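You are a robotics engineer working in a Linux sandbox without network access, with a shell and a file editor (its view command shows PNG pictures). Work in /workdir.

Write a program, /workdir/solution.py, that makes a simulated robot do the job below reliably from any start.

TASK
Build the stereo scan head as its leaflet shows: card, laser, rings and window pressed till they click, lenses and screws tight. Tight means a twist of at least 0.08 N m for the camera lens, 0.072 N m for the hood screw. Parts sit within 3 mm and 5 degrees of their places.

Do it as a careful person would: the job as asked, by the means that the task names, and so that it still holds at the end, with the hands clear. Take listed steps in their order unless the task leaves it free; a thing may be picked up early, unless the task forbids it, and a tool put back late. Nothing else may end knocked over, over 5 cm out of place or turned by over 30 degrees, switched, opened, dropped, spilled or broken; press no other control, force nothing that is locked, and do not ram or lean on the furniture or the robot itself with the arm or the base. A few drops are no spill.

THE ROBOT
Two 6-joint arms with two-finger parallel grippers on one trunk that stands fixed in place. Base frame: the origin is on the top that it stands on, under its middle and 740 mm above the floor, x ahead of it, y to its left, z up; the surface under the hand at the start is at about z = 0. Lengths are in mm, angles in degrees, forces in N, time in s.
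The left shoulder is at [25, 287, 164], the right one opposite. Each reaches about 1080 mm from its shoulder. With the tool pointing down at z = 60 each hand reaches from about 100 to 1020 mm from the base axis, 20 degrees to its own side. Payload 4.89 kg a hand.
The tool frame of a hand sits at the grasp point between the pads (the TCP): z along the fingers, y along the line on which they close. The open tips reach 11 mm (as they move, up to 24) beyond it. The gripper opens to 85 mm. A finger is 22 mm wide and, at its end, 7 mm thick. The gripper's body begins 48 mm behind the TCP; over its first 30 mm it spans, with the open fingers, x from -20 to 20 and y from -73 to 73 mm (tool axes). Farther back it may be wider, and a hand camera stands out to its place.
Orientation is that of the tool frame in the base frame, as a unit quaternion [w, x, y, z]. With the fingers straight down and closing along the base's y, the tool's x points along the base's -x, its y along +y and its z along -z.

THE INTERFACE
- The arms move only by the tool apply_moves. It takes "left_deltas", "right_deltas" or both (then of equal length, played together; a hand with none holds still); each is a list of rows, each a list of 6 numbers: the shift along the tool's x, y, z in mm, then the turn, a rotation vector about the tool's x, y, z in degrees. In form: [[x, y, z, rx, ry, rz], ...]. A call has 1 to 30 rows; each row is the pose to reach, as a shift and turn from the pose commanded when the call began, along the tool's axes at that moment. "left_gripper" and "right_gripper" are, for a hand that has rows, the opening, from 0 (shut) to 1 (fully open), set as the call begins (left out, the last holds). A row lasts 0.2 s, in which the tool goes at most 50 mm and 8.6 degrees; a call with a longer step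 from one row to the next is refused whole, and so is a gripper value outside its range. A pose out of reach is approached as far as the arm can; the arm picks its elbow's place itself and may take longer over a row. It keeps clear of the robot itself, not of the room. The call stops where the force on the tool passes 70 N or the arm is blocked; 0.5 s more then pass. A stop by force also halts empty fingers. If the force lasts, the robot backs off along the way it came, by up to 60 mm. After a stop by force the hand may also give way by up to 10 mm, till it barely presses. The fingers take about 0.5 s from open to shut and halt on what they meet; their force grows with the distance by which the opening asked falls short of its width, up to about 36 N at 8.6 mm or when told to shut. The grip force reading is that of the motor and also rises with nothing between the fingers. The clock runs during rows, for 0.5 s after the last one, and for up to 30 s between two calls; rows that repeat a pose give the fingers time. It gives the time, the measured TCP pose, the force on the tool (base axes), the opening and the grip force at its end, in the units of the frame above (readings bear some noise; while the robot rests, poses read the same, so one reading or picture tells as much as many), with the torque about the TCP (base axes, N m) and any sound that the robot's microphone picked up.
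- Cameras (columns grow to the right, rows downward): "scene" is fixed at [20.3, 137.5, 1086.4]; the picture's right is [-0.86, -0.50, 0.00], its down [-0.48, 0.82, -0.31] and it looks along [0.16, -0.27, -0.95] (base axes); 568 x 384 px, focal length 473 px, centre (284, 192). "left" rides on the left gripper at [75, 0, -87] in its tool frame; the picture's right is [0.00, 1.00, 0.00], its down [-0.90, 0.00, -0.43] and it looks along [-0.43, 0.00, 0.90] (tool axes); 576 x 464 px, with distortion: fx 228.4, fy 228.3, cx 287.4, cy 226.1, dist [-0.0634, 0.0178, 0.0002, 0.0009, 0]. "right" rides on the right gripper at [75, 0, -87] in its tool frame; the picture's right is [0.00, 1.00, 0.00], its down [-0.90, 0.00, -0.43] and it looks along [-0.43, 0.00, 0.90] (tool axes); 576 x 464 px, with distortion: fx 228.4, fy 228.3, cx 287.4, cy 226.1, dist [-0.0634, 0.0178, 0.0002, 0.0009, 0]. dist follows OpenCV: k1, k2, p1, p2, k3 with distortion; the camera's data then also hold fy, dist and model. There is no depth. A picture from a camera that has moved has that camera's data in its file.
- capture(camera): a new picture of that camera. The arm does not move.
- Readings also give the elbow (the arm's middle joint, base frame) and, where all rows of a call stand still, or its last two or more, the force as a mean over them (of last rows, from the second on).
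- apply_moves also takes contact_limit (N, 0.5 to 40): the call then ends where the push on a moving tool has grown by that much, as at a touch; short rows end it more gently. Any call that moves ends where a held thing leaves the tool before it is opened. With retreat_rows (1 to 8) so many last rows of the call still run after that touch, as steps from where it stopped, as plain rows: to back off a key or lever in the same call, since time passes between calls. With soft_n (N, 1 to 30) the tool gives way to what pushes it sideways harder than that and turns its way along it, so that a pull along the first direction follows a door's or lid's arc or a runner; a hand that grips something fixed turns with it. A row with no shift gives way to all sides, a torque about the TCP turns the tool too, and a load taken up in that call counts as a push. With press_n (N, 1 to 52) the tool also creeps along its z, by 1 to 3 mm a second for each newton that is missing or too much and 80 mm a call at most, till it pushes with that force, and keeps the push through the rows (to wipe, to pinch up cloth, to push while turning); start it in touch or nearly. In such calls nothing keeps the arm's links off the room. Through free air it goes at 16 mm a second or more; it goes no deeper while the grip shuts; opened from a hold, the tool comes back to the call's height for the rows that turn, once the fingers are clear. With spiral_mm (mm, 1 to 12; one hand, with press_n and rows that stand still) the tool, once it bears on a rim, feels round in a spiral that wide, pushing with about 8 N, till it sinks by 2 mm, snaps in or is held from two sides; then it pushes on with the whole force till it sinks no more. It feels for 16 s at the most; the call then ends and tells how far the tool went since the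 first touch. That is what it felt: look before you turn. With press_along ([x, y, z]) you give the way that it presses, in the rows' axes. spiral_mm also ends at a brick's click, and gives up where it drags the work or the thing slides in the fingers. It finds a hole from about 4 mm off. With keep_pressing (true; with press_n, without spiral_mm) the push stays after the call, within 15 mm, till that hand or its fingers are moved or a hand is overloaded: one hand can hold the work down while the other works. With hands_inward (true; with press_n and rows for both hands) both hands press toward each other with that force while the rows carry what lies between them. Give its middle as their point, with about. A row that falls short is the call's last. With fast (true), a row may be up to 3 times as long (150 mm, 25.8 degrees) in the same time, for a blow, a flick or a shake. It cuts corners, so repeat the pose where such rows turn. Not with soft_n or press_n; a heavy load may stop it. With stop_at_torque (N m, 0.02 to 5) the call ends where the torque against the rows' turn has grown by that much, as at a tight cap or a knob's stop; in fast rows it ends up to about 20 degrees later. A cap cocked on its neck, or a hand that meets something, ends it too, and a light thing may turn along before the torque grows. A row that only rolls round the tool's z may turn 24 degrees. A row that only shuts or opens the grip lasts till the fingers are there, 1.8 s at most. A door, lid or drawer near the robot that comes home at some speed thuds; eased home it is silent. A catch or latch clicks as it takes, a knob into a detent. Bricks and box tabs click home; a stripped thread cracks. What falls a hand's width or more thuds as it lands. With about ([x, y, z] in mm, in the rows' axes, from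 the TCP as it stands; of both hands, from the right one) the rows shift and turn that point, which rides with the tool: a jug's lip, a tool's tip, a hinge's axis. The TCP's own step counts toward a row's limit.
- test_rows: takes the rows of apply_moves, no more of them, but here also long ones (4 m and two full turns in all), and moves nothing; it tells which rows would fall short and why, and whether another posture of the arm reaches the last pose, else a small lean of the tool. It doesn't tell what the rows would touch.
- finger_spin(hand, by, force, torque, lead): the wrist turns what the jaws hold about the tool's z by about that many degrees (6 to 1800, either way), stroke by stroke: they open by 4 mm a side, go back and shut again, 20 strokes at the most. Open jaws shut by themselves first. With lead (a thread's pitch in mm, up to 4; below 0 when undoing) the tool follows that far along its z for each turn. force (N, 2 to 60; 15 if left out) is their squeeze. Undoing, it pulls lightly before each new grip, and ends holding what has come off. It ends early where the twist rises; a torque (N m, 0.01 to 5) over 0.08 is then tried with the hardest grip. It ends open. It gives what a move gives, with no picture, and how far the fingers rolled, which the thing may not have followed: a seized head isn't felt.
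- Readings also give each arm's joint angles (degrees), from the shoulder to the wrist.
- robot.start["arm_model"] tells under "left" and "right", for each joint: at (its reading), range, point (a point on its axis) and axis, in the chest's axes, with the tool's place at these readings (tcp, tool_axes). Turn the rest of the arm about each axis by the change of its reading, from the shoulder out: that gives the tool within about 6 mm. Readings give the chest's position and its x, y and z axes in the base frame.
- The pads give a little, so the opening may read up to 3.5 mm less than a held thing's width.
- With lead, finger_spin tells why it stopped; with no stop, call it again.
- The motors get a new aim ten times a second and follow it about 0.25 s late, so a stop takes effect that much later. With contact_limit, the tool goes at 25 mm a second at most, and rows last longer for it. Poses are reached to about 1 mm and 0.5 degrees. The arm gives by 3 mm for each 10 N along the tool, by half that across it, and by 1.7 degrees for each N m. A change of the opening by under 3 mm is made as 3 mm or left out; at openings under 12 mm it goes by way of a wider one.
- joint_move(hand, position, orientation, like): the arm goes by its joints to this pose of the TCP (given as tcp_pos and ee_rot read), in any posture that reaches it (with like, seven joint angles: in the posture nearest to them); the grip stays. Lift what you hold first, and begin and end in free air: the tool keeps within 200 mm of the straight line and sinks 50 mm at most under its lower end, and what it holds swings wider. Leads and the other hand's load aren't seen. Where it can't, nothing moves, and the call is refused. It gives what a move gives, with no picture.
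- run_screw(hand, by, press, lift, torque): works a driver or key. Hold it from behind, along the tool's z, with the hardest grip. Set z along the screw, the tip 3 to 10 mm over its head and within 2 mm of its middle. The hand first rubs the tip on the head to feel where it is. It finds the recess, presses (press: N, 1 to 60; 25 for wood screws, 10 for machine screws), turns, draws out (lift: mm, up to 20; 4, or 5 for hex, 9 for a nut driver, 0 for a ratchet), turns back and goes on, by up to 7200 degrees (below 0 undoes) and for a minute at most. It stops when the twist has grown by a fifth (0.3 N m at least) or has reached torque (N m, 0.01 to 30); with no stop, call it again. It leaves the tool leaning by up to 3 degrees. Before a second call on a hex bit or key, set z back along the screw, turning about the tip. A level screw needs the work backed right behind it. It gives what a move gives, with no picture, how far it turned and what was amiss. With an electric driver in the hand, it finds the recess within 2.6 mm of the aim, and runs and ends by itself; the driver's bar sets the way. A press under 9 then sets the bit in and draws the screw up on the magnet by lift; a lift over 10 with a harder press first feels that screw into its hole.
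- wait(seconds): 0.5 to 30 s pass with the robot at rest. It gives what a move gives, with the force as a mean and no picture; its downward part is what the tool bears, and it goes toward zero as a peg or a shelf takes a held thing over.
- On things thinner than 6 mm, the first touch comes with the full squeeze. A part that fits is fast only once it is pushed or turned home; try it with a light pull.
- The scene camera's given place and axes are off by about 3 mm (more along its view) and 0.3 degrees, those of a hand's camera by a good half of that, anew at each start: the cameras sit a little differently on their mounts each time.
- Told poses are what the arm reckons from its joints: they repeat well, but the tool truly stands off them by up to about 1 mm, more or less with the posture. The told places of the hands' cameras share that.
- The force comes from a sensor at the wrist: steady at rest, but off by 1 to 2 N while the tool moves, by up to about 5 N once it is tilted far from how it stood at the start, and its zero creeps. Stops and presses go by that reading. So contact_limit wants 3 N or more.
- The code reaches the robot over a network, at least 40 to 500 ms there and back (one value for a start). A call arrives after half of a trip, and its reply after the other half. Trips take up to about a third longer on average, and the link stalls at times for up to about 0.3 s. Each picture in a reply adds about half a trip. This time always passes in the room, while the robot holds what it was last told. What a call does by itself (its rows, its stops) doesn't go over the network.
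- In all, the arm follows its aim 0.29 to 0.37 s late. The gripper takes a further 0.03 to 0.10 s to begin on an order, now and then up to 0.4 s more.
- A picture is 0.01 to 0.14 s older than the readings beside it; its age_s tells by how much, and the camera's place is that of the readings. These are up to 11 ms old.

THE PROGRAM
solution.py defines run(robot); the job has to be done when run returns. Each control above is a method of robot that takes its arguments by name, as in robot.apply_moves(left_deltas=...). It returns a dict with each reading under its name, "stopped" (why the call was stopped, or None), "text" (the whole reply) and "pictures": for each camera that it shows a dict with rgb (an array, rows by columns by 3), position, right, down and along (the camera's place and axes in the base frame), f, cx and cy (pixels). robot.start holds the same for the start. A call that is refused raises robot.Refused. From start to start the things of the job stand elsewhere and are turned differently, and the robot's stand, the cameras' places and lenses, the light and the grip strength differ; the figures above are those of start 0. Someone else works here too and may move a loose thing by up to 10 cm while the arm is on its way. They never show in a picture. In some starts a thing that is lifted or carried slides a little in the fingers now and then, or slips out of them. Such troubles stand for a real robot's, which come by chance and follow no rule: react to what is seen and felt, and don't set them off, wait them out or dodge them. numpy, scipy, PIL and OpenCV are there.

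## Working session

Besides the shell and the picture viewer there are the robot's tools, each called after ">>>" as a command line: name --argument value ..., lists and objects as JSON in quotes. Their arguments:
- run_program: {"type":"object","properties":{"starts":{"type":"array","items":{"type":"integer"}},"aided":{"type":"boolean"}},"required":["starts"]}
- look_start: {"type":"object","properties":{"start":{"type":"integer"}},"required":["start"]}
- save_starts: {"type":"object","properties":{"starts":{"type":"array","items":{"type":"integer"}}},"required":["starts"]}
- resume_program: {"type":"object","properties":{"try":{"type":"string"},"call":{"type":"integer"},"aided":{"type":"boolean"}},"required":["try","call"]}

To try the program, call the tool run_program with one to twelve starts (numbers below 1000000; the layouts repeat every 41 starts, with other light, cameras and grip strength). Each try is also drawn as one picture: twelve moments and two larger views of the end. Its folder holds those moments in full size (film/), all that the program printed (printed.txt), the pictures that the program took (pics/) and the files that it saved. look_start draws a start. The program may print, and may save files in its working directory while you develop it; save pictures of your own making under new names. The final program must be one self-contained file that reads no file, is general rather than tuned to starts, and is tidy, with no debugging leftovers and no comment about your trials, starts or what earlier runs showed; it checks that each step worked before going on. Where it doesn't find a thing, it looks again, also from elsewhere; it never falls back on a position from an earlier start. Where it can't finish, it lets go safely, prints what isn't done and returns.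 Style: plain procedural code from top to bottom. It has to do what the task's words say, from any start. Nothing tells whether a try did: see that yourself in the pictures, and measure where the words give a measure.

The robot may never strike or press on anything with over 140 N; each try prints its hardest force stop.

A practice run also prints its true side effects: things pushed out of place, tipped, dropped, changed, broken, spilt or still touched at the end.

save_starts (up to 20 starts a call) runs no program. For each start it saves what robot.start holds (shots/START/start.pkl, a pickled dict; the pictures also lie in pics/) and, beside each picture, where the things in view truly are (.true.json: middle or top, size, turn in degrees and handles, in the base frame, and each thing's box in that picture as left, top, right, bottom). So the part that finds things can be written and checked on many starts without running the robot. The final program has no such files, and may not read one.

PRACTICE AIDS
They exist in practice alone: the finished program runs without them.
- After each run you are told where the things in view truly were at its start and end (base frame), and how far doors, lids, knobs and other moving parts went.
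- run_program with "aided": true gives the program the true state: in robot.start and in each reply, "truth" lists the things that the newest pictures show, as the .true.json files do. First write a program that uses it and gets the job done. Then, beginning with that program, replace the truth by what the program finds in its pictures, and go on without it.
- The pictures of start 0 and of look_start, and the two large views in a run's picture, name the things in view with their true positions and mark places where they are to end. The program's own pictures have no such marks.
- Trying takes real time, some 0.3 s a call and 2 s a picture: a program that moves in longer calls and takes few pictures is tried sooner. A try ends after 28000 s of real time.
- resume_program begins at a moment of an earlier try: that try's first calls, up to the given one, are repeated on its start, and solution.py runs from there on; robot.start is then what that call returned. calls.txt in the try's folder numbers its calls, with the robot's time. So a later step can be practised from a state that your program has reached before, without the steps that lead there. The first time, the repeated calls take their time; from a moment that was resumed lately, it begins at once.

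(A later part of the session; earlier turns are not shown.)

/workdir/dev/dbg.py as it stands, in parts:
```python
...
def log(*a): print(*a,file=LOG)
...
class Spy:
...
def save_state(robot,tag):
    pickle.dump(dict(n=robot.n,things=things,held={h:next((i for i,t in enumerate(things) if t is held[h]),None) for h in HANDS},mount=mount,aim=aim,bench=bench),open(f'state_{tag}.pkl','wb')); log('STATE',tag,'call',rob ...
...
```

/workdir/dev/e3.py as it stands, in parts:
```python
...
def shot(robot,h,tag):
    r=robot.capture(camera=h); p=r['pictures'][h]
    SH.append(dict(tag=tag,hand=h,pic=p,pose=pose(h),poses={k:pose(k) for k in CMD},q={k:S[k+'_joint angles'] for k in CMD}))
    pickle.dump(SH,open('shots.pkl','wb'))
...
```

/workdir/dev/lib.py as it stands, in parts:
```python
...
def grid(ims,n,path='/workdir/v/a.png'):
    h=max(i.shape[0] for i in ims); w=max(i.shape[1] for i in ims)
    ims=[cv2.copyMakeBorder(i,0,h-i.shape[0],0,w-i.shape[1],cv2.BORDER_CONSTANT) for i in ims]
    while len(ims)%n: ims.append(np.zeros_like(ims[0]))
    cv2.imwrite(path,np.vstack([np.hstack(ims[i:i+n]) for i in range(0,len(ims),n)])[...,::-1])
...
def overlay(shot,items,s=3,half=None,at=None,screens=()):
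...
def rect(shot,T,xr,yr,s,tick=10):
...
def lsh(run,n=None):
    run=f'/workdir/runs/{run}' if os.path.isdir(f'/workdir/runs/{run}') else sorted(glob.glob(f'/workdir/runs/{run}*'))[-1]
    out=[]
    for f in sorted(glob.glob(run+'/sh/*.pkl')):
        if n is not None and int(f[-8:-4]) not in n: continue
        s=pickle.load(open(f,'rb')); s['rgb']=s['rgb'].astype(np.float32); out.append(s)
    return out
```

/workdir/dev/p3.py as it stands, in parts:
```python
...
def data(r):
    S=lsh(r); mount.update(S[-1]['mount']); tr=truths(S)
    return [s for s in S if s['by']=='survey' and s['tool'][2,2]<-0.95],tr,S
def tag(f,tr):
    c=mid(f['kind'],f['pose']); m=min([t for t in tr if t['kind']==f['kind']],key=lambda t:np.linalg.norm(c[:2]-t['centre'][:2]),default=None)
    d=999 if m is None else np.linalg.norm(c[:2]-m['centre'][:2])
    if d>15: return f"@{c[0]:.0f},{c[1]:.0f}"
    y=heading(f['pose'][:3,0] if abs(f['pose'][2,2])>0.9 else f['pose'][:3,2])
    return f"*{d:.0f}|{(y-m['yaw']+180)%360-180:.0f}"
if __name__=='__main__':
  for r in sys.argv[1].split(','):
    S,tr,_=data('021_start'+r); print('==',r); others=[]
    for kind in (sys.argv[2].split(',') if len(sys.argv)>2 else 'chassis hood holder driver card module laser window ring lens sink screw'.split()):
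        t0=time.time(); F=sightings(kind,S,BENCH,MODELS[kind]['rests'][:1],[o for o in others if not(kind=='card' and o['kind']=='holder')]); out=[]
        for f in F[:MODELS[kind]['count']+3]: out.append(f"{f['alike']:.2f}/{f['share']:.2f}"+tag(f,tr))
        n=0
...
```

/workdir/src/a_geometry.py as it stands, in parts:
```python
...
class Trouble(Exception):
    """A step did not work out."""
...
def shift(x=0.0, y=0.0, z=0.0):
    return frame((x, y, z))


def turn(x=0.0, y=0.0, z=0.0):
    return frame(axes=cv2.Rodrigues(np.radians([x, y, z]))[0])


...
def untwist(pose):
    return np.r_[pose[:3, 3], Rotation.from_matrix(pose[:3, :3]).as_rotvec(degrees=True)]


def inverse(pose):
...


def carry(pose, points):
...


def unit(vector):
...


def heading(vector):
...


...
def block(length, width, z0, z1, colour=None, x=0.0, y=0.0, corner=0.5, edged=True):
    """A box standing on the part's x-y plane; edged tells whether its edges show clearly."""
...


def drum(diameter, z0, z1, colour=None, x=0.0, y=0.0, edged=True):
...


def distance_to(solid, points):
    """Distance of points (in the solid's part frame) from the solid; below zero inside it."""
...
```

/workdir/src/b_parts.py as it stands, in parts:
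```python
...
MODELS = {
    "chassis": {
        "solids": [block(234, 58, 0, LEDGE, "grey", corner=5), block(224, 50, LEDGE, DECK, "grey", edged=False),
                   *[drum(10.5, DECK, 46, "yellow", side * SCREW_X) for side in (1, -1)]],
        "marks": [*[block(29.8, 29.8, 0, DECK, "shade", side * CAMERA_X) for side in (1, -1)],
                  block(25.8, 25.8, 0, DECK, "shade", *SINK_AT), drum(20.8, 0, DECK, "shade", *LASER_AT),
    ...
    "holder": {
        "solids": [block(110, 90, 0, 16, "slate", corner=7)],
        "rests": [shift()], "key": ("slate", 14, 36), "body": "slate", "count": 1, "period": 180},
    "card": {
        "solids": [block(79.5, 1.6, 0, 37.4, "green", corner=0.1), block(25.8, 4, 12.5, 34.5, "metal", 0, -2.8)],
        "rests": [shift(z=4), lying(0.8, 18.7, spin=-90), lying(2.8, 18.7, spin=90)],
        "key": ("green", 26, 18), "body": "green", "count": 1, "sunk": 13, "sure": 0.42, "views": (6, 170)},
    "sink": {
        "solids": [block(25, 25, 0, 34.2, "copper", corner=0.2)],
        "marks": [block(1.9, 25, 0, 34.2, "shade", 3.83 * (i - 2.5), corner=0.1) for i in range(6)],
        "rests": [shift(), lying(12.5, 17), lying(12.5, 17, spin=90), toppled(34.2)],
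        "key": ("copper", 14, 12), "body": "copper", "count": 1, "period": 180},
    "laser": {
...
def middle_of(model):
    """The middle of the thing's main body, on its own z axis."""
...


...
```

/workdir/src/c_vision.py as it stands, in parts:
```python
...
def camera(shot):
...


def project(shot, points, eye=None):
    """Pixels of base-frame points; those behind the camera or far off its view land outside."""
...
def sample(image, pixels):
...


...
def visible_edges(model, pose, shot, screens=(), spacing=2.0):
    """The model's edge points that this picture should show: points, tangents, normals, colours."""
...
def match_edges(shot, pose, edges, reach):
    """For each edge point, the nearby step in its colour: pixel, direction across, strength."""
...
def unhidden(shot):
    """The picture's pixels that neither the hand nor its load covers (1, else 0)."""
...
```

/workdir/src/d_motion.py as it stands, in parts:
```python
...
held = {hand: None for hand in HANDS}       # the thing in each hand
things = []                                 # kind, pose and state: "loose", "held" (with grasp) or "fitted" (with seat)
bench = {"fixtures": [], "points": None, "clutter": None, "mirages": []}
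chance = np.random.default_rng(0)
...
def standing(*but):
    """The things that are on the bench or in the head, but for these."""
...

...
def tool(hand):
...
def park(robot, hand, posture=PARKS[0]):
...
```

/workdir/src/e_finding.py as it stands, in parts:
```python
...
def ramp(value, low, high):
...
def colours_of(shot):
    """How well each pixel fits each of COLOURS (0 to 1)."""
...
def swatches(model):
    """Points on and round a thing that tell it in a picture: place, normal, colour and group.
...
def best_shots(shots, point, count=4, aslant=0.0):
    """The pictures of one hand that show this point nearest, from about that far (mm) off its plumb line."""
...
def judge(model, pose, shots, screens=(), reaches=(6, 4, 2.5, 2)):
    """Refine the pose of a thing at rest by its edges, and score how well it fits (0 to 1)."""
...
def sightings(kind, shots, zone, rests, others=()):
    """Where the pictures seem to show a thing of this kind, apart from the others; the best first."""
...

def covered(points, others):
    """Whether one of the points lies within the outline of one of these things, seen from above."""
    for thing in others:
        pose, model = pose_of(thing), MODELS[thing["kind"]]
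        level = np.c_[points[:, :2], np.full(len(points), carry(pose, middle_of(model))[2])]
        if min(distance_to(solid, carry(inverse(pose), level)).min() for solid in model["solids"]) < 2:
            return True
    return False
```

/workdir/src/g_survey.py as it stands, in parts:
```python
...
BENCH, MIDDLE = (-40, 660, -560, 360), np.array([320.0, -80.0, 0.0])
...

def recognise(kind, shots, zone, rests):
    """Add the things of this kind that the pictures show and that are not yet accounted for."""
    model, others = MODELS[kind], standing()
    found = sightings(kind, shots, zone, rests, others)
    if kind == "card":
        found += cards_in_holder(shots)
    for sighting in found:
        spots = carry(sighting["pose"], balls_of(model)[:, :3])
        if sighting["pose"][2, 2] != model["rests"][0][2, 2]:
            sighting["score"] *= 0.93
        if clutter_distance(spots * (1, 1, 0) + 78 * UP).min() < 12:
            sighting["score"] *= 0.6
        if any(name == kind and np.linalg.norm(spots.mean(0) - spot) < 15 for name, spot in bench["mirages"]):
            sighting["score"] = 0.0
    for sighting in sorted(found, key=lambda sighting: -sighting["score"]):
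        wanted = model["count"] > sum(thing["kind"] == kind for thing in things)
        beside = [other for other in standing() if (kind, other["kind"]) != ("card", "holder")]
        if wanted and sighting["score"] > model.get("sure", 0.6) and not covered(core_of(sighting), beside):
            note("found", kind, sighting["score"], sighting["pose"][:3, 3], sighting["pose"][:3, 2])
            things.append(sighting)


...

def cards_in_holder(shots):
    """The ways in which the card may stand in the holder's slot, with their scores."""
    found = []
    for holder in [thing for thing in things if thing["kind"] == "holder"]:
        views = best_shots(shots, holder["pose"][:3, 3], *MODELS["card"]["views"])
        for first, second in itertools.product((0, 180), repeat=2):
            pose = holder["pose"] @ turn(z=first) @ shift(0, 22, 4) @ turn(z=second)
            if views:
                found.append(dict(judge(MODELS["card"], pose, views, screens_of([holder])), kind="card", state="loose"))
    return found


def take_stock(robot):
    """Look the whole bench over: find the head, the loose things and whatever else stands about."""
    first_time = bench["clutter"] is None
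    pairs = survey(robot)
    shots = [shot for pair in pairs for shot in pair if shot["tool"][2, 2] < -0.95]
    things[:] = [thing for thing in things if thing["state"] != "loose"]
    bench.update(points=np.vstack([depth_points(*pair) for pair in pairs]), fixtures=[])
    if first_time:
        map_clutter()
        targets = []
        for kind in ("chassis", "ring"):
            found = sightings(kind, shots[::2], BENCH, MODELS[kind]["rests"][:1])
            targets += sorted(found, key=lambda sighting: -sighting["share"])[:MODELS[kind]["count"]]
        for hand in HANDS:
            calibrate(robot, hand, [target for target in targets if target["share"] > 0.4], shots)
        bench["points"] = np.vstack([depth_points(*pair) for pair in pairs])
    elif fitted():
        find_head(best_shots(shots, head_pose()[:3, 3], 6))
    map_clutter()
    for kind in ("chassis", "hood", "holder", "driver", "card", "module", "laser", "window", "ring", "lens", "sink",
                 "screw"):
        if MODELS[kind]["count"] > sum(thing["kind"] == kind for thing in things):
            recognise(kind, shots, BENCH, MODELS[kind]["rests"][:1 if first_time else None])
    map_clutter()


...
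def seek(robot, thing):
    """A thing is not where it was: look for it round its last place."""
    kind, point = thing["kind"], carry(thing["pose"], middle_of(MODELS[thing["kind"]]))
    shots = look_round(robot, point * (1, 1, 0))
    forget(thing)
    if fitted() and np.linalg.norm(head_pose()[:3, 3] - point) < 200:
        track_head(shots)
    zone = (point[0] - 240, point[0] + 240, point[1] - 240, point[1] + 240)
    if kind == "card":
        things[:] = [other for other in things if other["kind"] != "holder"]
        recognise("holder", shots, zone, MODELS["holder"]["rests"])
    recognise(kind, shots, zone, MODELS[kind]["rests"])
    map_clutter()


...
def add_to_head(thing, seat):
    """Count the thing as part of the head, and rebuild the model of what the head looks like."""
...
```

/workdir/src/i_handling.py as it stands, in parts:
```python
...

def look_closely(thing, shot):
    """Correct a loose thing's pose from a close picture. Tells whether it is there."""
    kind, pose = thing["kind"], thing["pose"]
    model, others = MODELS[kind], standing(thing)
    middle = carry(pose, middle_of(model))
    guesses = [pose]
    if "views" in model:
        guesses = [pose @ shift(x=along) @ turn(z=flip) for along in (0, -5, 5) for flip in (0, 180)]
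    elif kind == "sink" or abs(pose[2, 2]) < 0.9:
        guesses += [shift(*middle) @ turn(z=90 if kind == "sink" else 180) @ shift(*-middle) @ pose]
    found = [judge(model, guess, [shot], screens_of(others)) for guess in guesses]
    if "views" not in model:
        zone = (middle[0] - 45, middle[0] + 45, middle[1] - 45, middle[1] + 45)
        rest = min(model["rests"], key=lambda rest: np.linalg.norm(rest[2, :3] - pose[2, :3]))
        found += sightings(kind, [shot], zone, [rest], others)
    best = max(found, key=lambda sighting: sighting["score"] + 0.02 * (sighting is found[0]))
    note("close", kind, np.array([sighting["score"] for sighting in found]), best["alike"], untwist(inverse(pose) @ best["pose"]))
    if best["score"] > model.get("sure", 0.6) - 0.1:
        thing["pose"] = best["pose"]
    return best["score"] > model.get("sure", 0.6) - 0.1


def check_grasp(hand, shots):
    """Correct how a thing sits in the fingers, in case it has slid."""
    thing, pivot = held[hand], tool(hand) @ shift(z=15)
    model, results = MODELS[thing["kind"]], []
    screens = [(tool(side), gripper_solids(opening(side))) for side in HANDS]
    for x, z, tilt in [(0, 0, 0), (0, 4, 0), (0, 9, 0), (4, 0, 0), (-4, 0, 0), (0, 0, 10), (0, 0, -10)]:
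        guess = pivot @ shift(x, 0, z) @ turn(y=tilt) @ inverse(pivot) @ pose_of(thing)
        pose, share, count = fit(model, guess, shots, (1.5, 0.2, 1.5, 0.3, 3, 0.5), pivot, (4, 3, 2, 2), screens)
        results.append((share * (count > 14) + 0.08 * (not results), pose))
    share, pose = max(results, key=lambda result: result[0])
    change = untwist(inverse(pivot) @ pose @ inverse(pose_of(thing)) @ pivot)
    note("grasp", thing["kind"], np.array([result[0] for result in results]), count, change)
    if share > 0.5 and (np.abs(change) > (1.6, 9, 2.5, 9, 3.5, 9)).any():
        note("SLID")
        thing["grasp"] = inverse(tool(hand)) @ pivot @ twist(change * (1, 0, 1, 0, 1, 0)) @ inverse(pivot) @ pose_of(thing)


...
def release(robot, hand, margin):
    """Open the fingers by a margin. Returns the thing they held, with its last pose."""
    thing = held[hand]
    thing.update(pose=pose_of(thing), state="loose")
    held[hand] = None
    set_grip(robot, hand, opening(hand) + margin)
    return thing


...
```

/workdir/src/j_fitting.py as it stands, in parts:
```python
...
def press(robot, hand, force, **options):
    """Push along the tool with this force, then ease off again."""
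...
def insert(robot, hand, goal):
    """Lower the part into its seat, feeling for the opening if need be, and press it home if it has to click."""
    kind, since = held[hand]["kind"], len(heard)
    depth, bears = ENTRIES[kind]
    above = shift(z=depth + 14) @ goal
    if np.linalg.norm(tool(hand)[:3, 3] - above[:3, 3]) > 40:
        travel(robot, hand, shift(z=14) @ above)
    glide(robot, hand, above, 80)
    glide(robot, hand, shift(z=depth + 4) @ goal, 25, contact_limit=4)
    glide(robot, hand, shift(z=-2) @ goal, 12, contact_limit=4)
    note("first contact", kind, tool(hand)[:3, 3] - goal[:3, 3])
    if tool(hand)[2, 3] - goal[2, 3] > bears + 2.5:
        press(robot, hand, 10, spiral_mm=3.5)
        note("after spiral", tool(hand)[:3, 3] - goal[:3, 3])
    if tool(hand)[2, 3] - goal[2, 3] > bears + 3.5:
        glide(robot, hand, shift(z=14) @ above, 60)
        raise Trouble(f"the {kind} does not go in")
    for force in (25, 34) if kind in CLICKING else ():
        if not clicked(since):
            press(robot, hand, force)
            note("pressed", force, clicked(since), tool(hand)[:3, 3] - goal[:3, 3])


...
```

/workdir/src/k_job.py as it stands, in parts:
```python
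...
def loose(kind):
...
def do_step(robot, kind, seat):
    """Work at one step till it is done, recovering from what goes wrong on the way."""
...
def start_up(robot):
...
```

View /workdir/v/a.png

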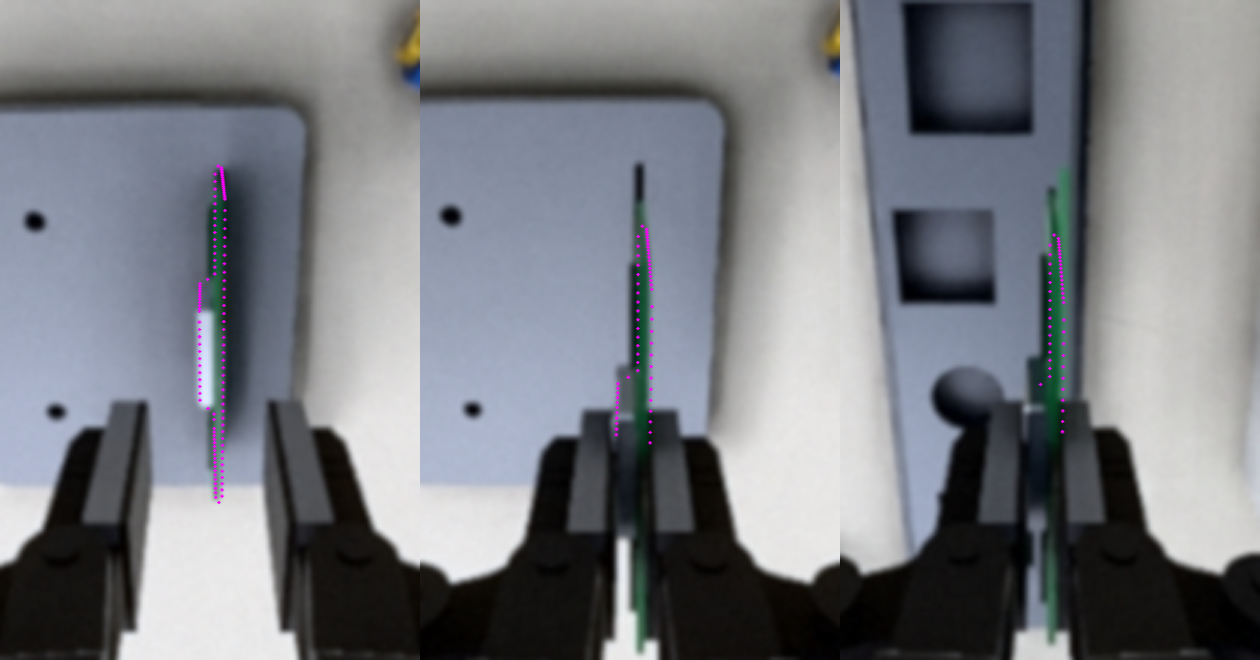

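View /workdir/v/b.png

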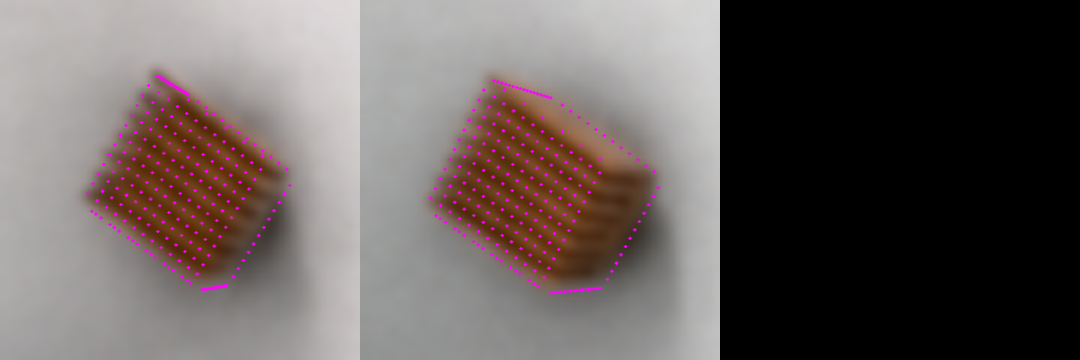

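```bash
cd /workdir && cat > dev/t.py <<'EOF'
exec(open('/workdir/dev/lib.py').read())
S=lsh('022',range(105,162)); mount.update(S[-1]['mount'])
S=[s for s in S if s['tool'][2,2]<-0.95]
H=[t for t in S[0]['things'] if t['kind']=='holder'][0]['pose']
V=best_shots(S,H[:3,3],3); f=judge(MODELS['holder'],H,V); H=f['pose']; print(f['score'],H[:3,3],heading(H[:3,0]))
s=lsh('022',[86])[0]; H2=judge(MODELS['holder'],H,[s])['pose']; print(H2[:3,3],heading(H2[:3,0]))
ims=[rect(V[0],H@shift(z=16),(-60,60),(-50,50),5),rect(s,H2@shift(z=16),(-60,60),(-50,50),5)]
C=S[0]['things']; c=[t for t in C if t['kind']=='card'][0]['pose']
S=lsh('022',range(1,58)); c=shift(437,-304,4)@turn(z=-89)
S.sort(key=lambda s:-abs(unit(camera(s)[:3,3]-c[:3,3])@c[:3,1])/np.linalg.norm(camera(s)[:3,3]-c[:3,3])*sample(unhidden(s),project(s,c[None,None,:3,3]))[0,0])
ims+=[rect(s,c@turn(x=90),(-60,60),(-10,50),5) for s in S[:2]]
grid(ims,2)
EOF
python dev/t.py
```

```text
0.9379965115587716 [ 409.64 -303.98    0.  ] 90.04986852465638
[ 409.83 -303.86    0.  ] 89.99833457701737
```

View /workdir/v/a.png

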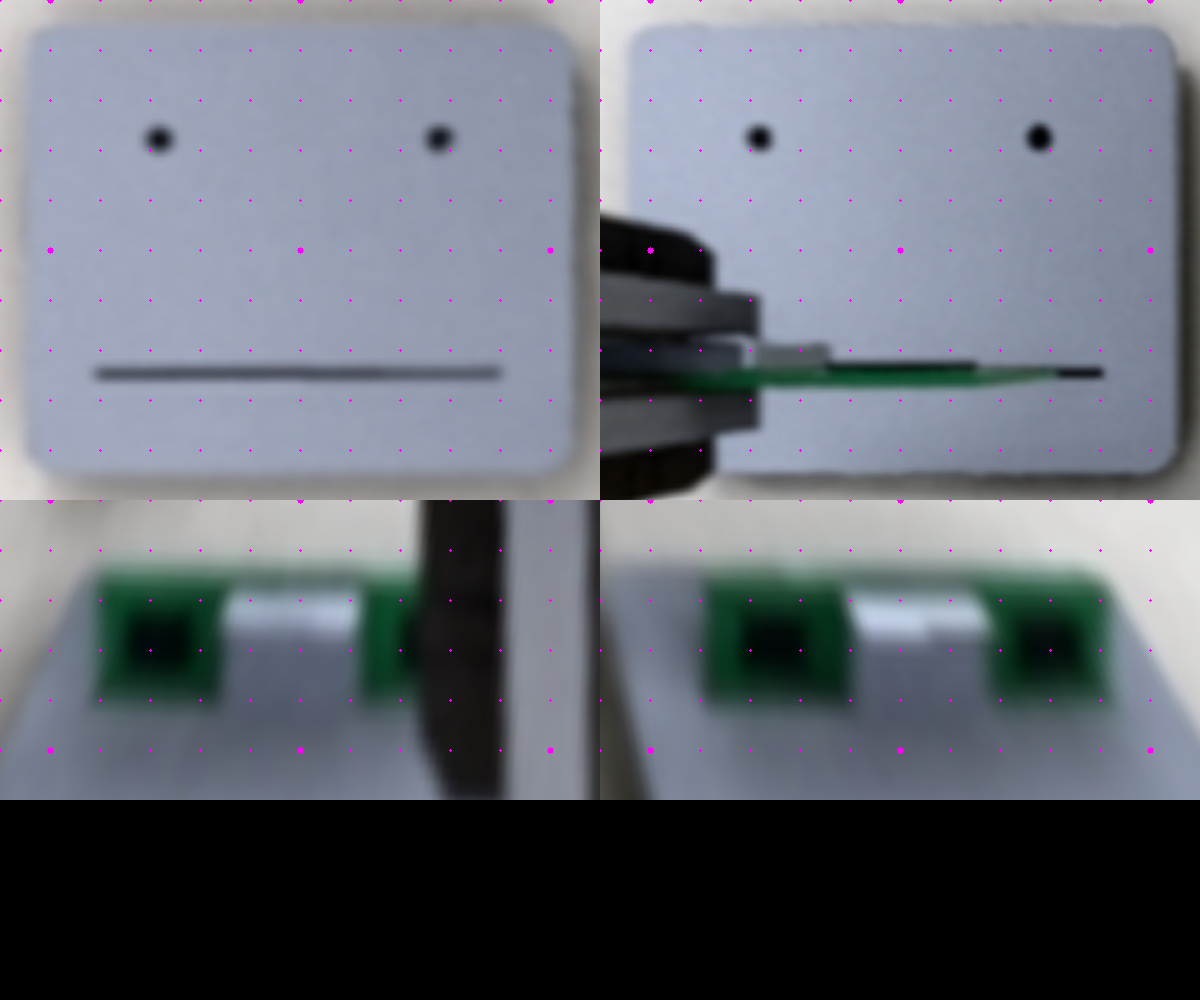

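```bash
cd /workdir && python - <<'EOF'
import json,glob,pickle
c={}
for f in glob.glob('/workdir/shots/*/pics/*.true.json'):
    for t in json.load(open(f))['things']:
        if t['name'] in('hood screw','camera lens','laser module','laser window','lamp ring','circuit card','copper heat sink','camera module'): c.setdefault((t['name'],t['tilt']),set()).add(int(f.split('/')[3]))
for k in sorted(c): print(k,sorted(c[k]))
EOF
cat > dev/ed.py <<'EOF'
import sys
def ed(name,*pairs):
    p='/workdir/src/'+name; s=open(p).read()
    for a,b in zip(pairs[::2],pairs[1::2]):
        assert s.count(a)==1,(name,s.count(a),a); s=s.replace(a,b)
    open(p,'w').write(s)
def defn(name,fn,text):
    """replace (or delete) a top-level function"""
    import re
    p='/workdir/src/'+name; s=open(p).read()
    m=re.search(r'^def '+fn+r'\(.*?(?=^\S|\Z)',s,re.S|re.M)
    m=re.search(r'^def '+fn+r'\(.*\n(?:(?:[ \t].*)?\n)*',s,re.M); assert m,fn
    tail=s[m.end():]
    open(p,'w').write(s[:m.start()]+(text.strip('\n')+'\n'+('\n\n' if tail else '') if text.strip() else '')+tail)
EOF
python - <<'EOF'
exec(open('/workdir/dev/ed.py').read())
ed('b_parts.py','''        "solids": [block(110, 90, 0, 16, "slate", corner=7)],
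        "rests": [shift()], "key": ("slate", 14, 36), "body": "slate", "count": 1, "period": 180},''',
'''        "solids": [block(110, 90, 0, 16, "slate", corner=7)],
        "marks": [drum(5.4, 0, 16, "shade", side * 28, 22.4) for side in (1, -1)],
        "rests": [shift()], "key": ("slate", 14, 36), "body": "slate", "count": 1, "period": 180},''',
'''block(25.8, 4, 12.5, 34.5, "metal", 0, -2.8)],''','''block(25.8, 4, 12.5, 34.5, "metal", 0, -2.8),
                   *[block(13, 1.4, 15.5, 26.5, "dark", side * 28, -1.5, 0.1) for side in (1, -1)]],''',
'''        "marks": [block(1.9, 25, 0, 34.2, "shade", 3.83 * (i - 2.5), corner=0.1) for i in range(6)],
''','',
'''"body": "copper", "count": 1, "period": 180}''','''"body": "copper", "count": 1, "period": 180}''')
defn('e_finding.py','covered','''
def covered(points, others):
    """Whether one of the points lies within the outline of one of these things, seen from above."""
    column = np.vstack([points * (1, 1, 0) + height * UP for height in (4, 9, 15, 25)])
    return any(distance_to(solid, carry(inverse(pose), column)).min() < 2.5
               for pose, solids in screens_of(others) for solid in solids)


def ribbing(pose, shot):
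    """How strongly the top of the heat sink is striped along its x, and along its y."""
    grid = np.mgrid[-10:10:0.4, -10:10:0.4, 34:35][..., 0].transpose(1, 2, 0)
    face = sample(shot["rgb"], project(shot, carry(pose, grid))).sum(2)
    return [np.abs(np.diff(face.mean(axis))).mean() for axis in (0, 1)]
''')
defn('g_survey.py','cards_in_holder','''
def cards_in_holder(shots):
    """The ways in which the card may stand in the holder's slot, with their scores."""
    found = []
    for holder in [thing for thing in things if thing["kind"] == "holder"]:
        views = best_shots(shots, holder["pose"][:3, 3], *MODELS["card"]["views"])
        for first, second in itertools.product((0, 180), repeat=2) if views else ():
            pose = holder["pose"] @ turn(z=first) @ shift(0, -24.6, 4) @ turn(z=second)
            sighting = judge(MODELS["card"], pose, views, screens_of([holder]))
            found.append(dict(sighting, kind="card", state="loose", pose=pose, holder=holder))
    return found
''')
ed('g_survey.py','''    if kind == "card":
        found += cards_in_holder(shots)
''','''    if kind == "card":
        found = [sighting for sighting in found if sighting["pose"][2, 2] < 0.9] + cards_in_holder(shots)
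''','MODELS[kind]["rests"][:1 if first_time else None])','rests_of(kind))','''    recognise(kind, shots, zone, MODELS[kind]["rests"])''','''    recognise(kind, shots, zone, rests_of(kind))''',
'def recognise(','''def rests_of(kind):
    """The ways in which a thing may be lying: only one that has been dropped is not as usual."""
    return MODELS[kind]["rests"][:None if kind in bench["dropped"] else 1]


def recognise(''')
ed('d_motion.py','"mirages": []}','"mirages": [], "dropped": set()}','''        held[hand] = None
        raise Trouble(f"the {thing['kind']} slipped''','''        held[hand] = None
        bench["dropped"].add(thing["kind"])
        raise Trouble(f"the {thing['kind']} slipped''')
defn('i_handling.py','look_closely','''
def look_closely(thing, shot):
    """Correct a loose thing's pose from a close picture. Tells whether it is there."""
    kind, pose = thing["kind"], thing["pose"]
    model, others = MODELS[kind], standing(thing)
    middle, guesses = carry(pose, middle_of(model)), [pose]
    if "holder" in thing:
        there = look_closely(thing["holder"], shot)
        found = cards_in_holder([shot]) if there else [{"score": 0}]
    else:
        if kind in ("chassis", "hood", "holder"):
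            guesses = [pose @ shift(x=along) @ turn(z=flip) for along in (0, -5, 5) for flip in (0, 180)]
        elif abs(pose[2, 2]) < 0.9:
            guesses.append(shift(*middle) @ turn(z=180) @ shift(*-middle) @ pose)
        found = [judge(model, guess, [shot], screens_of(others)) for guess in guesses]
        if kind not in ("chassis", "hood", "holder"):
            zone = (middle[0] - 45, middle[0] + 45, middle[1] - 45, middle[1] + 45)
            rest = min(model["rests"], key=lambda rest: np.linalg.norm(rest[2, :3] - pose[2, :3]))
            found += sightings(kind, [shot], zone, [rest], others)
    best = max(found, key=lambda sighting: sighting["score"] + 0.02 * (sighting is found[0]))
    note("close", kind, np.array([sighting["score"] for sighting in found]), best.get("alike"), untwist(inverse(pose) @ best.get("pose", pose)))
    if best["score"] < model.get("sure", 0.6) - 0.1:
        return False
    thing["pose"] = best["pose"]
    if kind == "sink" and pose[2, 2] > 0.9:
        along_x, along_y = ribbing(thing["pose"], shot)
        note("ribs", along_x, along_y)
        thing["pose"] = thing["pose"] @ turn(z=90 * (along_x > along_y))
    return True
''')
ed('i_handling.py','''        note("SLID")
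''','''        note("SLID")
        return
''')
EOF
cat > dev/t.py <<'EOF'
exec(open('/workdir/dev/lib.py').read())
S=lsh('022',range(1,81)); mount.update(S[-1]['mount']); close=S[-1]
S=[s for s in S if s['by']=='survey' and s['tool'][2,2]<-0.95]
def note(*a): print(*[np.round(x,2) if isinstance(x,(float,np.floating,np.ndarray)) else x for x in a])
bench['clutter']=np.full(CELLS,200.0)
for k in ('holder','card','sink'): recognise(k,S,BENCH,rests_of(k))
print([round(f['score'],2) for f in cards_in_holder(S)])
look_closely(things[1],close); print(things[1]['pose'])
print([ribbing(shift(88,-236,0)@turn(z=144+90),v) for v in best_shots(S,np.array([88,-236,14.]),3)])
EOF
python dev/t.py
```

```text
('camera lens', 87) [0, 1, 2, 3, 4, 5, 6, 7, 8, 9, 10, 11, 12, 13, 14, 15, 16, 17, 18, 19]
('camera module', 0) [0, 1, 2, 3, 4, 5, 6, 7, 8, 9, 10, 11, 12, 13, 14, 15, 16, 17, 18, 19]
('circuit card', 2) [0, 1, 2, 3, 4, 5, 6, 7, 8, 9, 10, 11, 12, 13, 14, 15, 16, 17, 18, 19]
('copper heat sink', 0) [0, 1, 2, 3, 4, 7, 8, 9, 10, 11, 13, 14, 15, 16, 17, 18, 19]
('hood screw', 83) [1, 5, 7, 8, 10, 11, 13, 14, 15, 16, 17, 18, 19]
('lamp ring', 0) [0, 1, 2, 3, 4, 5, 6, 7, 8, 9, 10, 11, 12, 13, 14, 15, 16, 17, 18, 19]
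('laser module', 90) [0, 1, 2, 3, 4, 5, 6, 7, 8, 9, 10, 11, 12, 13, 14, 15, 16, 17, 19]
('laser window', 0) [0, 1, 2, 3, 4, 5, 6, 7, 8, 10, 11, 12, 13, 14, 15, 17, 18, 19]
found holder 0.93 [ 411.73 -303.81    0.  ] [0. 0. 1.]
found card 0.48 [ 436.32 -303.47    4.  ] [0. 0. 1.]
[np.float64(0.34), np.float64(0.48), np.float64(0.1), np.float64(0.11)]
close holder [0.92 0.86 0.92 0.85 0.92 0.86] 0.85 [-0.24 -0.16  0.    0.    0.   -0.06]
close card [0.28 0.49 0.   0.15] 0.39 [ 0.26  0.16  0.    0.    0.   -0.06]
[[   0.01    1.      0.    436.49]
 [  -1.      0.01    0.   -303.72]
 [   0.      0.      1.      4.  ]
 [   0.      0.      0.      1.  ]]
[[np.float32(0.039283544), np.float32(0.00843505)], [np.float32(0.04529087), np.float32(0.006545596)]]
```

```bash
cd /workdir && cat >> dev/lib.py <<'EOF'
def groups(model,pose,shots):
    marks=swatches(model); colour,group=marks[:,6].astype(int),marks[:,7].astype(int); halo=group<0
    P=carry(pose,marks[:,:3]); N=marks[:,3:6]@pose[:3,:3].T; F=np.zeros(len(P)); W=np.zeros(len(P))
    for s in shots:
        facing=(unit(camera(s)[:3,3]-P)*N).sum(-1); px=project(s,P)[None]
        w=np.where(halo,ramp(np.abs(facing),0.45,0.25),ramp(facing,0.15,0.6))*sample(unhidden(s),px)[0]
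        f=np.array([sample(colours_of(s)[c],px[:,i:i+1])[0,0] for i,c in enumerate(colour)])
        f[halo]=(1-f[halo])*(0.5+0.5*sample(colours_of(s)[-1],px[:,halo])[0]); F+=w*f; W+=w
    return ' '.join(f"{g}:{COLOURS[colour[group==g][0]]}{F[group==g].sum()/W[group==g].sum():.2f}/{W[group==g].sum()/len(shots):.0f}" for g in np.unique(group) if W[group==g].sum()>0.5)
EOF
cat > dev/t.py <<'EOF'
exec(open('/workdir/dev/p3.py').read().replace("__main__","x"))
ims=[]
for r in '2 5 7 10 13 14 16 19'.split():
    S,tr,_=data('021_start'+r); things.clear(); bench['clutter']=np.full(CELLS,200.0)
    recognise('holder',S,BENCH,rests_of('holder')); F=cards_in_holder(S)
    b=max(F,key=lambda f:f['score']); V=best_shots(S,things[0]['pose'][:3,3],6,170)
    print(r,round(things[0]['score'],2),[f"{f['alike']:.2f}/{f['share']:.2f}" for f in F],tag(b,tr),groups(MODELS['card'],b['pose'],V))
    ims.append(overlay(V[0],[(MODELS['card'],b['pose'])],s=4,half=(40,40)))
grid(ims,4)
EOF
python dev/t.py
```

```text
2 0.92 ['0.20/0.33', '0.44/0.50', '0.22/0.07', '0.23/0.04'] *1|-0 -6:green0.50/1 -5:green0.49/15 -4:green0.42/14 -3:green0.62/0 -2:green0.41/15 -1:green0.46/8 0:green0.65/10 1:metal0.83/14 2:dark0.16/12 3:dark0.27/15
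5 0.94 ['0.36/0.47', '0.43/0.66', '0.23/0.06', '0.24/0.03'] *2|-1 -6:green0.50/2 -5:green0.48/10 -4:green0.47/12 -3:green0.83/1 -2:green0.51/9 -1:green0.43/13 0:green0.57/11 1:metal0.67/24 2:dark0.24/25 3:dark0.20/26
7 0.92 ['0.29/0.45', '0.51/0.62', '0.24/0.05', '0.25/0.04'] *2|-0 -6:green0.50/1 -5:green0.52/15 -4:green0.45/13 -3:green0.65/0 -2:green0.40/14 -1:green0.46/9 0:green0.61/10 1:metal0.84/18 2:dark0.33/17 3:dark0.34/18
10 0.92 ['0.46/0.27', '0.45/0.50', '0.19/0.07', '0.20/0.03'] *2|0 -6:green0.50/3 -5:green0.52/10 -4:green0.52/6 -3:green0.87/1 -2:green0.53/9 -1:green0.53/5 0:green0.37/8 1:metal0.81/14 2:dark0.34/11 3:dark0.12/20
13 0.95 ['0.47/0.46', '0.51/0.69', '0.24/0.05', '0.25/0.03'] *3|0 -6:green0.50/2 -5:green0.50/10 -4:green0.46/14 -3:green0.71/1 -2:green0.53/9 -1:green0.44/7 0:green0.59/10 1:metal0.82/22 2:dark0.31/22 3:dark0.36/26
14 0.93 ['0.34/0.52', '0.55/0.69', '0.24/0.06', '0.24/0.03'] *1|0 -6:green0.50/3 -5:green0.50/10 -4:green0.45/12 -3:green0.88/1 -2:green0.54/8 -1:green0.43/10 0:green0.60/10 1:metal0.75/25 2:dark0.39/26 3:dark0.47/26
16 0.86 ['0.33/0.48', '0.52/0.64', '0.24/0.05', '0.25/0.04'] *2|-0 -6:green0.50/2 -5:green0.50/13 -4:green0.46/15 -3:green0.85/1 -2:green0.39/12 -1:green0.52/8 0:green0.69/10 1:metal0.78/21 2:dark0.44/15 3:dark0.31/23
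19 0.92 ['0.31/0.49', '0.58/0.63', '0.24/0.06', '0.23/0.03'] *3|-0 -6:green0.50/1 -5:green0.50/11 -4:green0.48/6 -3:green0.94/0 -2:green0.43/10 -1:green0.53/7 0:green0.53/5 1:metal0.81/12 2:dark0.43/13 3:dark0.70/6
```

View /workdir/v/a.png

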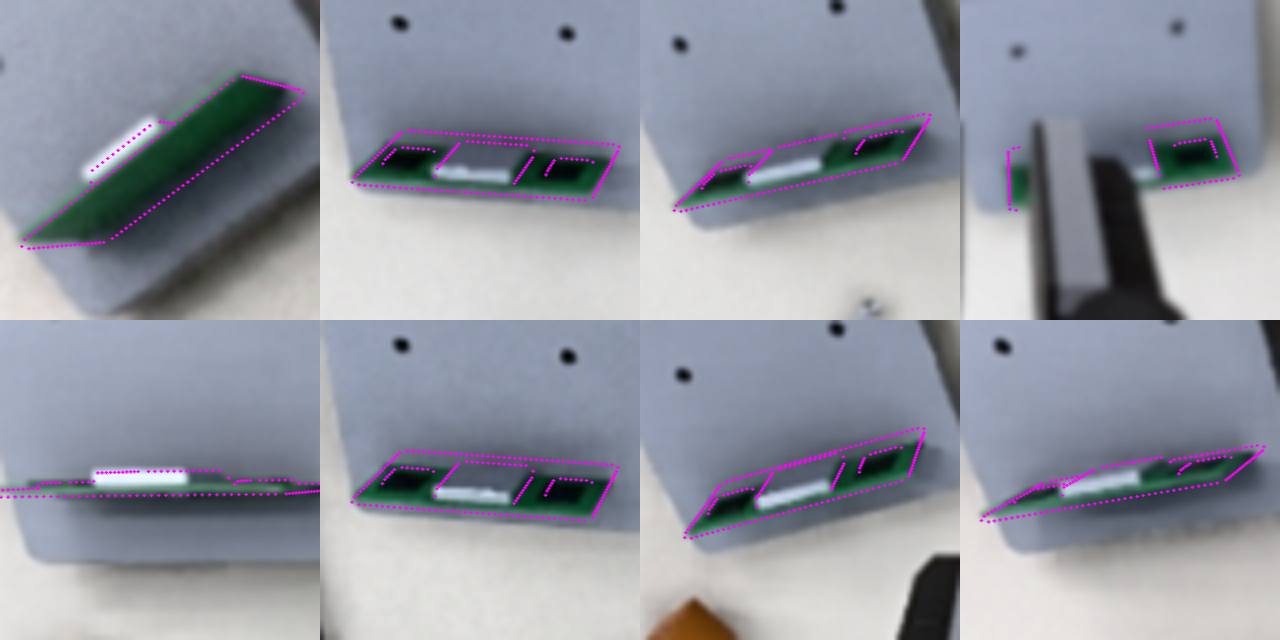

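```bash
cd /workdir && python - <<'EOF'
exec(open('/workdir/dev/ed.py').read())
ed('b_parts.py','15.5, 26.5, "dark", side','15.5, 26.5, "shade", side','"key": ("green", 26, 18), "body": "green", "count": 1, "sunk": 13, "sure": 0.42,','"key": ("green", 26, 18), "body": None, "count": 1, "sunk": 13, "sure": 0.45,')
ed('j_fitting.py','''    if tool(hand)[2, 3] - goal[2, 3] > bears + 2.5:
        press(robot, hand, 10, spiral_mm=3.5)
        note("after spiral", tool(hand)[:3, 3] - goal[:3, 3])
''','''    for _ in range(2):
        if tool(hand)[2, 3] - goal[2, 3] > bears + 2.5:
            press(robot, hand, 10, spiral_mm=3.5)
            note("after spiral", tool(hand)[:3, 3] - goal[:3, 3])
''')
EOF
python dev/t.py | cut -c1-150
cat > dev/sm <<'EOF'
#!/bin/bash
# short summary of a run: notes only
d=$(ls -d /workdir/runs/$1* | tail -1)
grep -E "^(  >|  TRUE|=====|.*finger_spin.*stopped|.*heard|.*STOP:[^s])" $d/log.txt | grep -v "> found" | sed 's/left_mean force[^|]*| right_mean force: \[[^]]*\]//; s/apply_moves //; s/_deltas//; s/  */ /g' | cut -c1-${2:-170}
EOF
chmod +x dev/sm
cat > solution.py <<'EOF'
exec(open('/workdir/dev/dbg.py').read())
_ts=take_stock; CNT=[0]
def take_stock(robot):
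    CNT[0]+=1
    if CNT[0]>3: raise SystemExit('too many surveys')
    _ts(robot)
def run(robot):
    robot=Spy(robot); start_up(robot); take_stock(robot); note('cpu',time.process_time())
    add_to_head(loose('chassis')[0],shift()); save_state(robot,'stock')
    for i,(kind,seat) in enumerate(STEPS):
        log('=====',i,kind,robot.n); do_step(robot,kind,seat); save_state(robot,f'{i}')
    for h in HANDS: park(robot,h)
    note('cpu',time.process_time())
EOF
```

```text
Traceback (most recent call last):
  File "/workdir/dev/t.py", line 7, in <module>
    print(r,round(things[0]['score'],2),[f"{f['alike']:.2f}/{f['share']:.2f}" for f in F],tag(b,tr),groups(MODELS['card'],b['pose'],V))
                                                                                                    ~~~~~~^^^^^^^^^^^^^^^^^^^^^^^^^^^^
  File "<string>", line 51, in groups
  File "/workdir/src/c_vision.py", line 54, in sample
    return cv2.remap(image, pixels[..., 0], pixels[..., 1], cv2.INTER_LINEAR, borderMode=cv2.BORDER_REPLICATE)
           ~~~~~~~~~^^^^^^^^^^^^^^^^^^^^^^^^^^^^^^^^^^^^^^^^^^^^^^^^^^^^^^^^^^^^^^^^^^^^^^^^^^^^^^^^^^^^^^^^^^
cv2.error: OpenCV(4.12.0) /io/opencv/modules/imgproc/src/imgwarp.cpp:1703: error: (-215:Assertion failed) !_map1.empty() in function 'remap'
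```

>>> run_program --starts '[8]' --aided true

```text
start 8: the program crashed; ended at 336 s after 212 calls; force stops 0; side effects: none; picture: runs/023_start8/film.png
truly, at the start (base frame, mm): scan head chassis middle [320.0, -96.0, 23.0], turned -91.0 degrees; copper heat sink middle [88.0, -236.0, 17.0], turned 144.0 degrees; camera module middle [248.0, 71.0, 18.0], turned -16.0 degrees; camera module middle [191.0, -19.0, 18.0], turned 64.0 degrees; scan head hood middle [405.0, -100.0, 25.0], turned -87.0 degrees; circuit card middle [435.0, -304.0, 22.0], turned -89.0 degrees; laser module middle [500.0, -240.0, 10.0], turned 157.0 degrees; camera lens middle [279.0, -256.0, 13.0], turned 112.0 degrees; camera lens middle [116.0, -101.0, 13.0], turned -50.0 degrees; hood screw middle [526.0, -360.0, 3.0], turned -134.0 degrees; lamp ring middle [535.0, 195.0, 6.0], turned -47.0 degrees; hood screw middle [511.0, -300.0, 3.0], turned -179.0 degrees; lamp ring middle [128.0, 69.0, 6.0], turned 146.0 degrees; laser window middle [246.0, -193.0, 8.0], turned -149.0 degrees; scan head leaflet middle [642.0, -100.0, 133.0], turned -90.0 degrees; cross screwdriver middle [496.0, -64.0, 15.0], turned -82.0 degrees
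truly, at the end (base frame, mm): scan head chassis middle [319.0, -96.0, 23.0], turned -91.0 degrees; copper heat sink middle [88.0, -236.0, 17.0], turned 144.0 degrees; camera module middle [248.0, 71.0, 18.0], turned -16.0 degrees; camera module middle [191.0, -19.0, 18.0], turned 64.0 degrees; scan head hood middle [405.0, -100.0, 25.0], turned -87.0 degrees; circuit card middle [337.0, -96.0, 25.0], turned -91.0 degrees; laser module middle [500.0, -240.0, 10.0], turned 157.0 degrees; camera lens middle [279.0, -256.0, 13.0], turned 112.0 degrees; camera lens middle [116.0, -101.0, 13.0], turned -50.0 degrees; hood screw middle [526.0, -360.0, 3.0], turned -134.0 degrees; lamp ring middle [535.0, 195.0, 6.0], turned -47.0 degrees; hood screw middle [511.0, -300.0, 3.0], turned -179.0 degrees; lamp ring middle [128.0, 69.0, 6.0], turned 146.0 degrees; laser window middle [246.0, -193.0, 8.0], turned -149.0 degrees; set-up leaflet middle [642.0, 470.0, 133.0], turned -90.0 degrees
too many surveys
```

```bash
cd /workdir && dev/sm 023 150 | head -170
```

```text
 > calibrated left chassis 0.95 [-0.39 2.87 0.24 -0.1 0.04 -0.19]
 > calibrated right chassis 0.97 [-0.07 0.99 -2.43 0.06 -0.1 0.2 ]
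 > cpu 31.65
===== 0 card 76
 > way card right 56.72 True 21.6 0.0
 > close holder [0.92 0.86 0.93 0.87 0.91 0.86] 0.92 [ 0.48 -0.36 0. 0. 0. -0.09]
 > close card [0.25 0.76 0. 0.12] 0.92 [-0.44 0.36 0. 0. 0. -0.09]
 > short -0.33
 TRUE held card off in tool axes [ 1. 1.8 -0.2] tilt 0 believed 0.2
 > grasp card [0.64 0.64 0.58 0.53 0.6 0.55 0.63] 56 [-0.4 0.24 4.09 -0.02 -0.15 0.76]
 > SLID
 TRUE held card off in tool axes [-0.2 2.6 -0.4] tilt 0 believed 0.2
 > grasp card [0.29 0.22 0.23 0.21 0.27 0.2 0.21] 57 [ 0.19 0.01 0.08 0. -0.11 0.05]
 > head 0.94 1 356 [-0.26 0.1 0. 0. 0. -0.04]
 > first contact card [0.46 0.07 7.2 ]
#91 164.7 {'right': 3, 'press_n': 10, 'spiral_mm': 3.5} r:[337.3, -95.5, 48.1] F[0.7, 0.6, 0.8] w5.6 | the right tool went since the first touch: [0.2
 > after spiral [0.96 0.27 0.8 ]
 > top -0.02
 > fitted card True -0.02
===== 1 sink 99
 > head 0.9 1 3309 [ 0.7 -0.23 0. 0. 0. -0.04]
 > head 0.91 1 3309 [ 0.03 -0. 0. 0. 0. 0.03]
```

```bash
cd /workdir && grep "> found" runs/023_start8/log.txt | head -15 | tr '\n' ' '; cat > dev/t.py <<'EOF'
exec(open('/workdir/dev/lib.py').read())
S=lsh('023',range(1,58)); mount.update(lsh('023',range(78,84))[0]['mount'])
S=[s for s in S if s['tool'][2,2]<-0.95]
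for f in sightings('sink',S,BENCH,MODELS['sink']['rests'][:1])[:5]: print(f['alike'],f['share'],f['pose'][:3,3],heading(f['pose'][:3,0]))
V=best_shots(S,np.array([88,-236,14.]),3); P=shift(88,-236,0)@turn(z=144+90); P=judge(MODELS['sink'],P,V)['pose']
print(groups(MODELS['sink'],P,V))
e=visible_edges(MODELS['sink'],P,V[1]); m=match_edges(V[1],P,e,2); print(m[2].round(2)[::3],m[3].round(1)[::3])
ims=[overlay(v,[(MODELS['sink'],P)],s=6,half=(30,30)) for v in V]
for s in lsh('023',range(80,90))[:2]:
    c=[t for t in s['things'] if t['kind']=='card'][0]; ims.append(overlay(s,[(MODELS['card'],c['pose'])],s=3,half=(50,80)))
grid(ims,4)
EOF
python dev/t.py
```

```text
  > found chassis 0.86 [318.94 -95.84   0.  ] [0. 0. 1.]   > found hood 0.93 [ 404.61 -100.4     0.  ] [0. 0. 1.]   > found holder 0.93 [ 411.75 -303.85    0.  ] [0. 0. 1.]   > found driver 0.8 [ 510.45 -164.07    3.69] [-0.14  0.99  0.07]   > found card 0.6 [ 436.35 -303.51    4.  ] [0. 0. 1.]   > found module 0.82 [190.98 -19.34   0.  ] [0. 0. 1.]   > found module 0.8 [248.2   70.91   0.  ] [0. 0. 1.]   > found laser 0.77 [ 518.04 -248.07   10.  ] [-0.92  0.39  0.  ]   > found window 0.91 [ 244.83 -192.47    0.  ] [0. 0. 1.]   > found ring 0.81 [535.06 194.81   0.  ] [0. 0. 1.]   > found ring 0.8 [128.41  68.64   0.  ] [0. 0. 1.]   > found lens 0.76 [ 270.72 -236.75   12.  ] [ 0.38 -0.92  0.05]   > found lens 0.71 [ 128.76 -118.49   12.  ] [-0.63  0.78  0.05]   > found screw 0.76 [ 516.86 -370.55    1.77] [0.69 0.71 0.12]   > found screw 0.75 [ 505.96 -287.96    1.77] [ 0.35 -0.93  0.12] 0.8573197106816464 0.38348513524222183 [  87.42 -235.94    0.  ] 51.9870356477112
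0.8208326383744714 0.3673197648813569 [  87.47 -236.09    0.  ] 139.8423851977713
0.7551018661431795 0.3972426121433576 [496.1 -51.1   0. ] -174.59913892563753
0.7627731172399429 0.39294973275445017 [496.15 -51.19   0.  ] 94.70661578143388
0.6369784873886667 0.3558557721132508 [495.83 -51.11   0.  ] 5.385097541465996
-5:copper1.00/23 -4:copper0.63/21 -2:copper0.77/23 -1:copper0.71/20 0:copper0.80/11
[0.05 0.06 0.05 0.05 0.04 0.06 0.07 0.07 0.07 0.09 0.1  0.1  0.07 0.08 0.07 0.07 0.05 0.06 0.06 0.06 0.07 0.09 0.08 0.09 0.09 0.1  0.09 0.06] [-1.  -0.4 -0.1 -0.4 -0.3 -0.2 -0.8 -1.4  0.4  0.3  0.3  0.3 -0.2 -0.7 -0.4 -0.6 -1.3 -0.8 -0.7 -0.2 -0.1 -0.3 -1.4 -1.2 -0.7 -0.3 -0.1  0.1]
```

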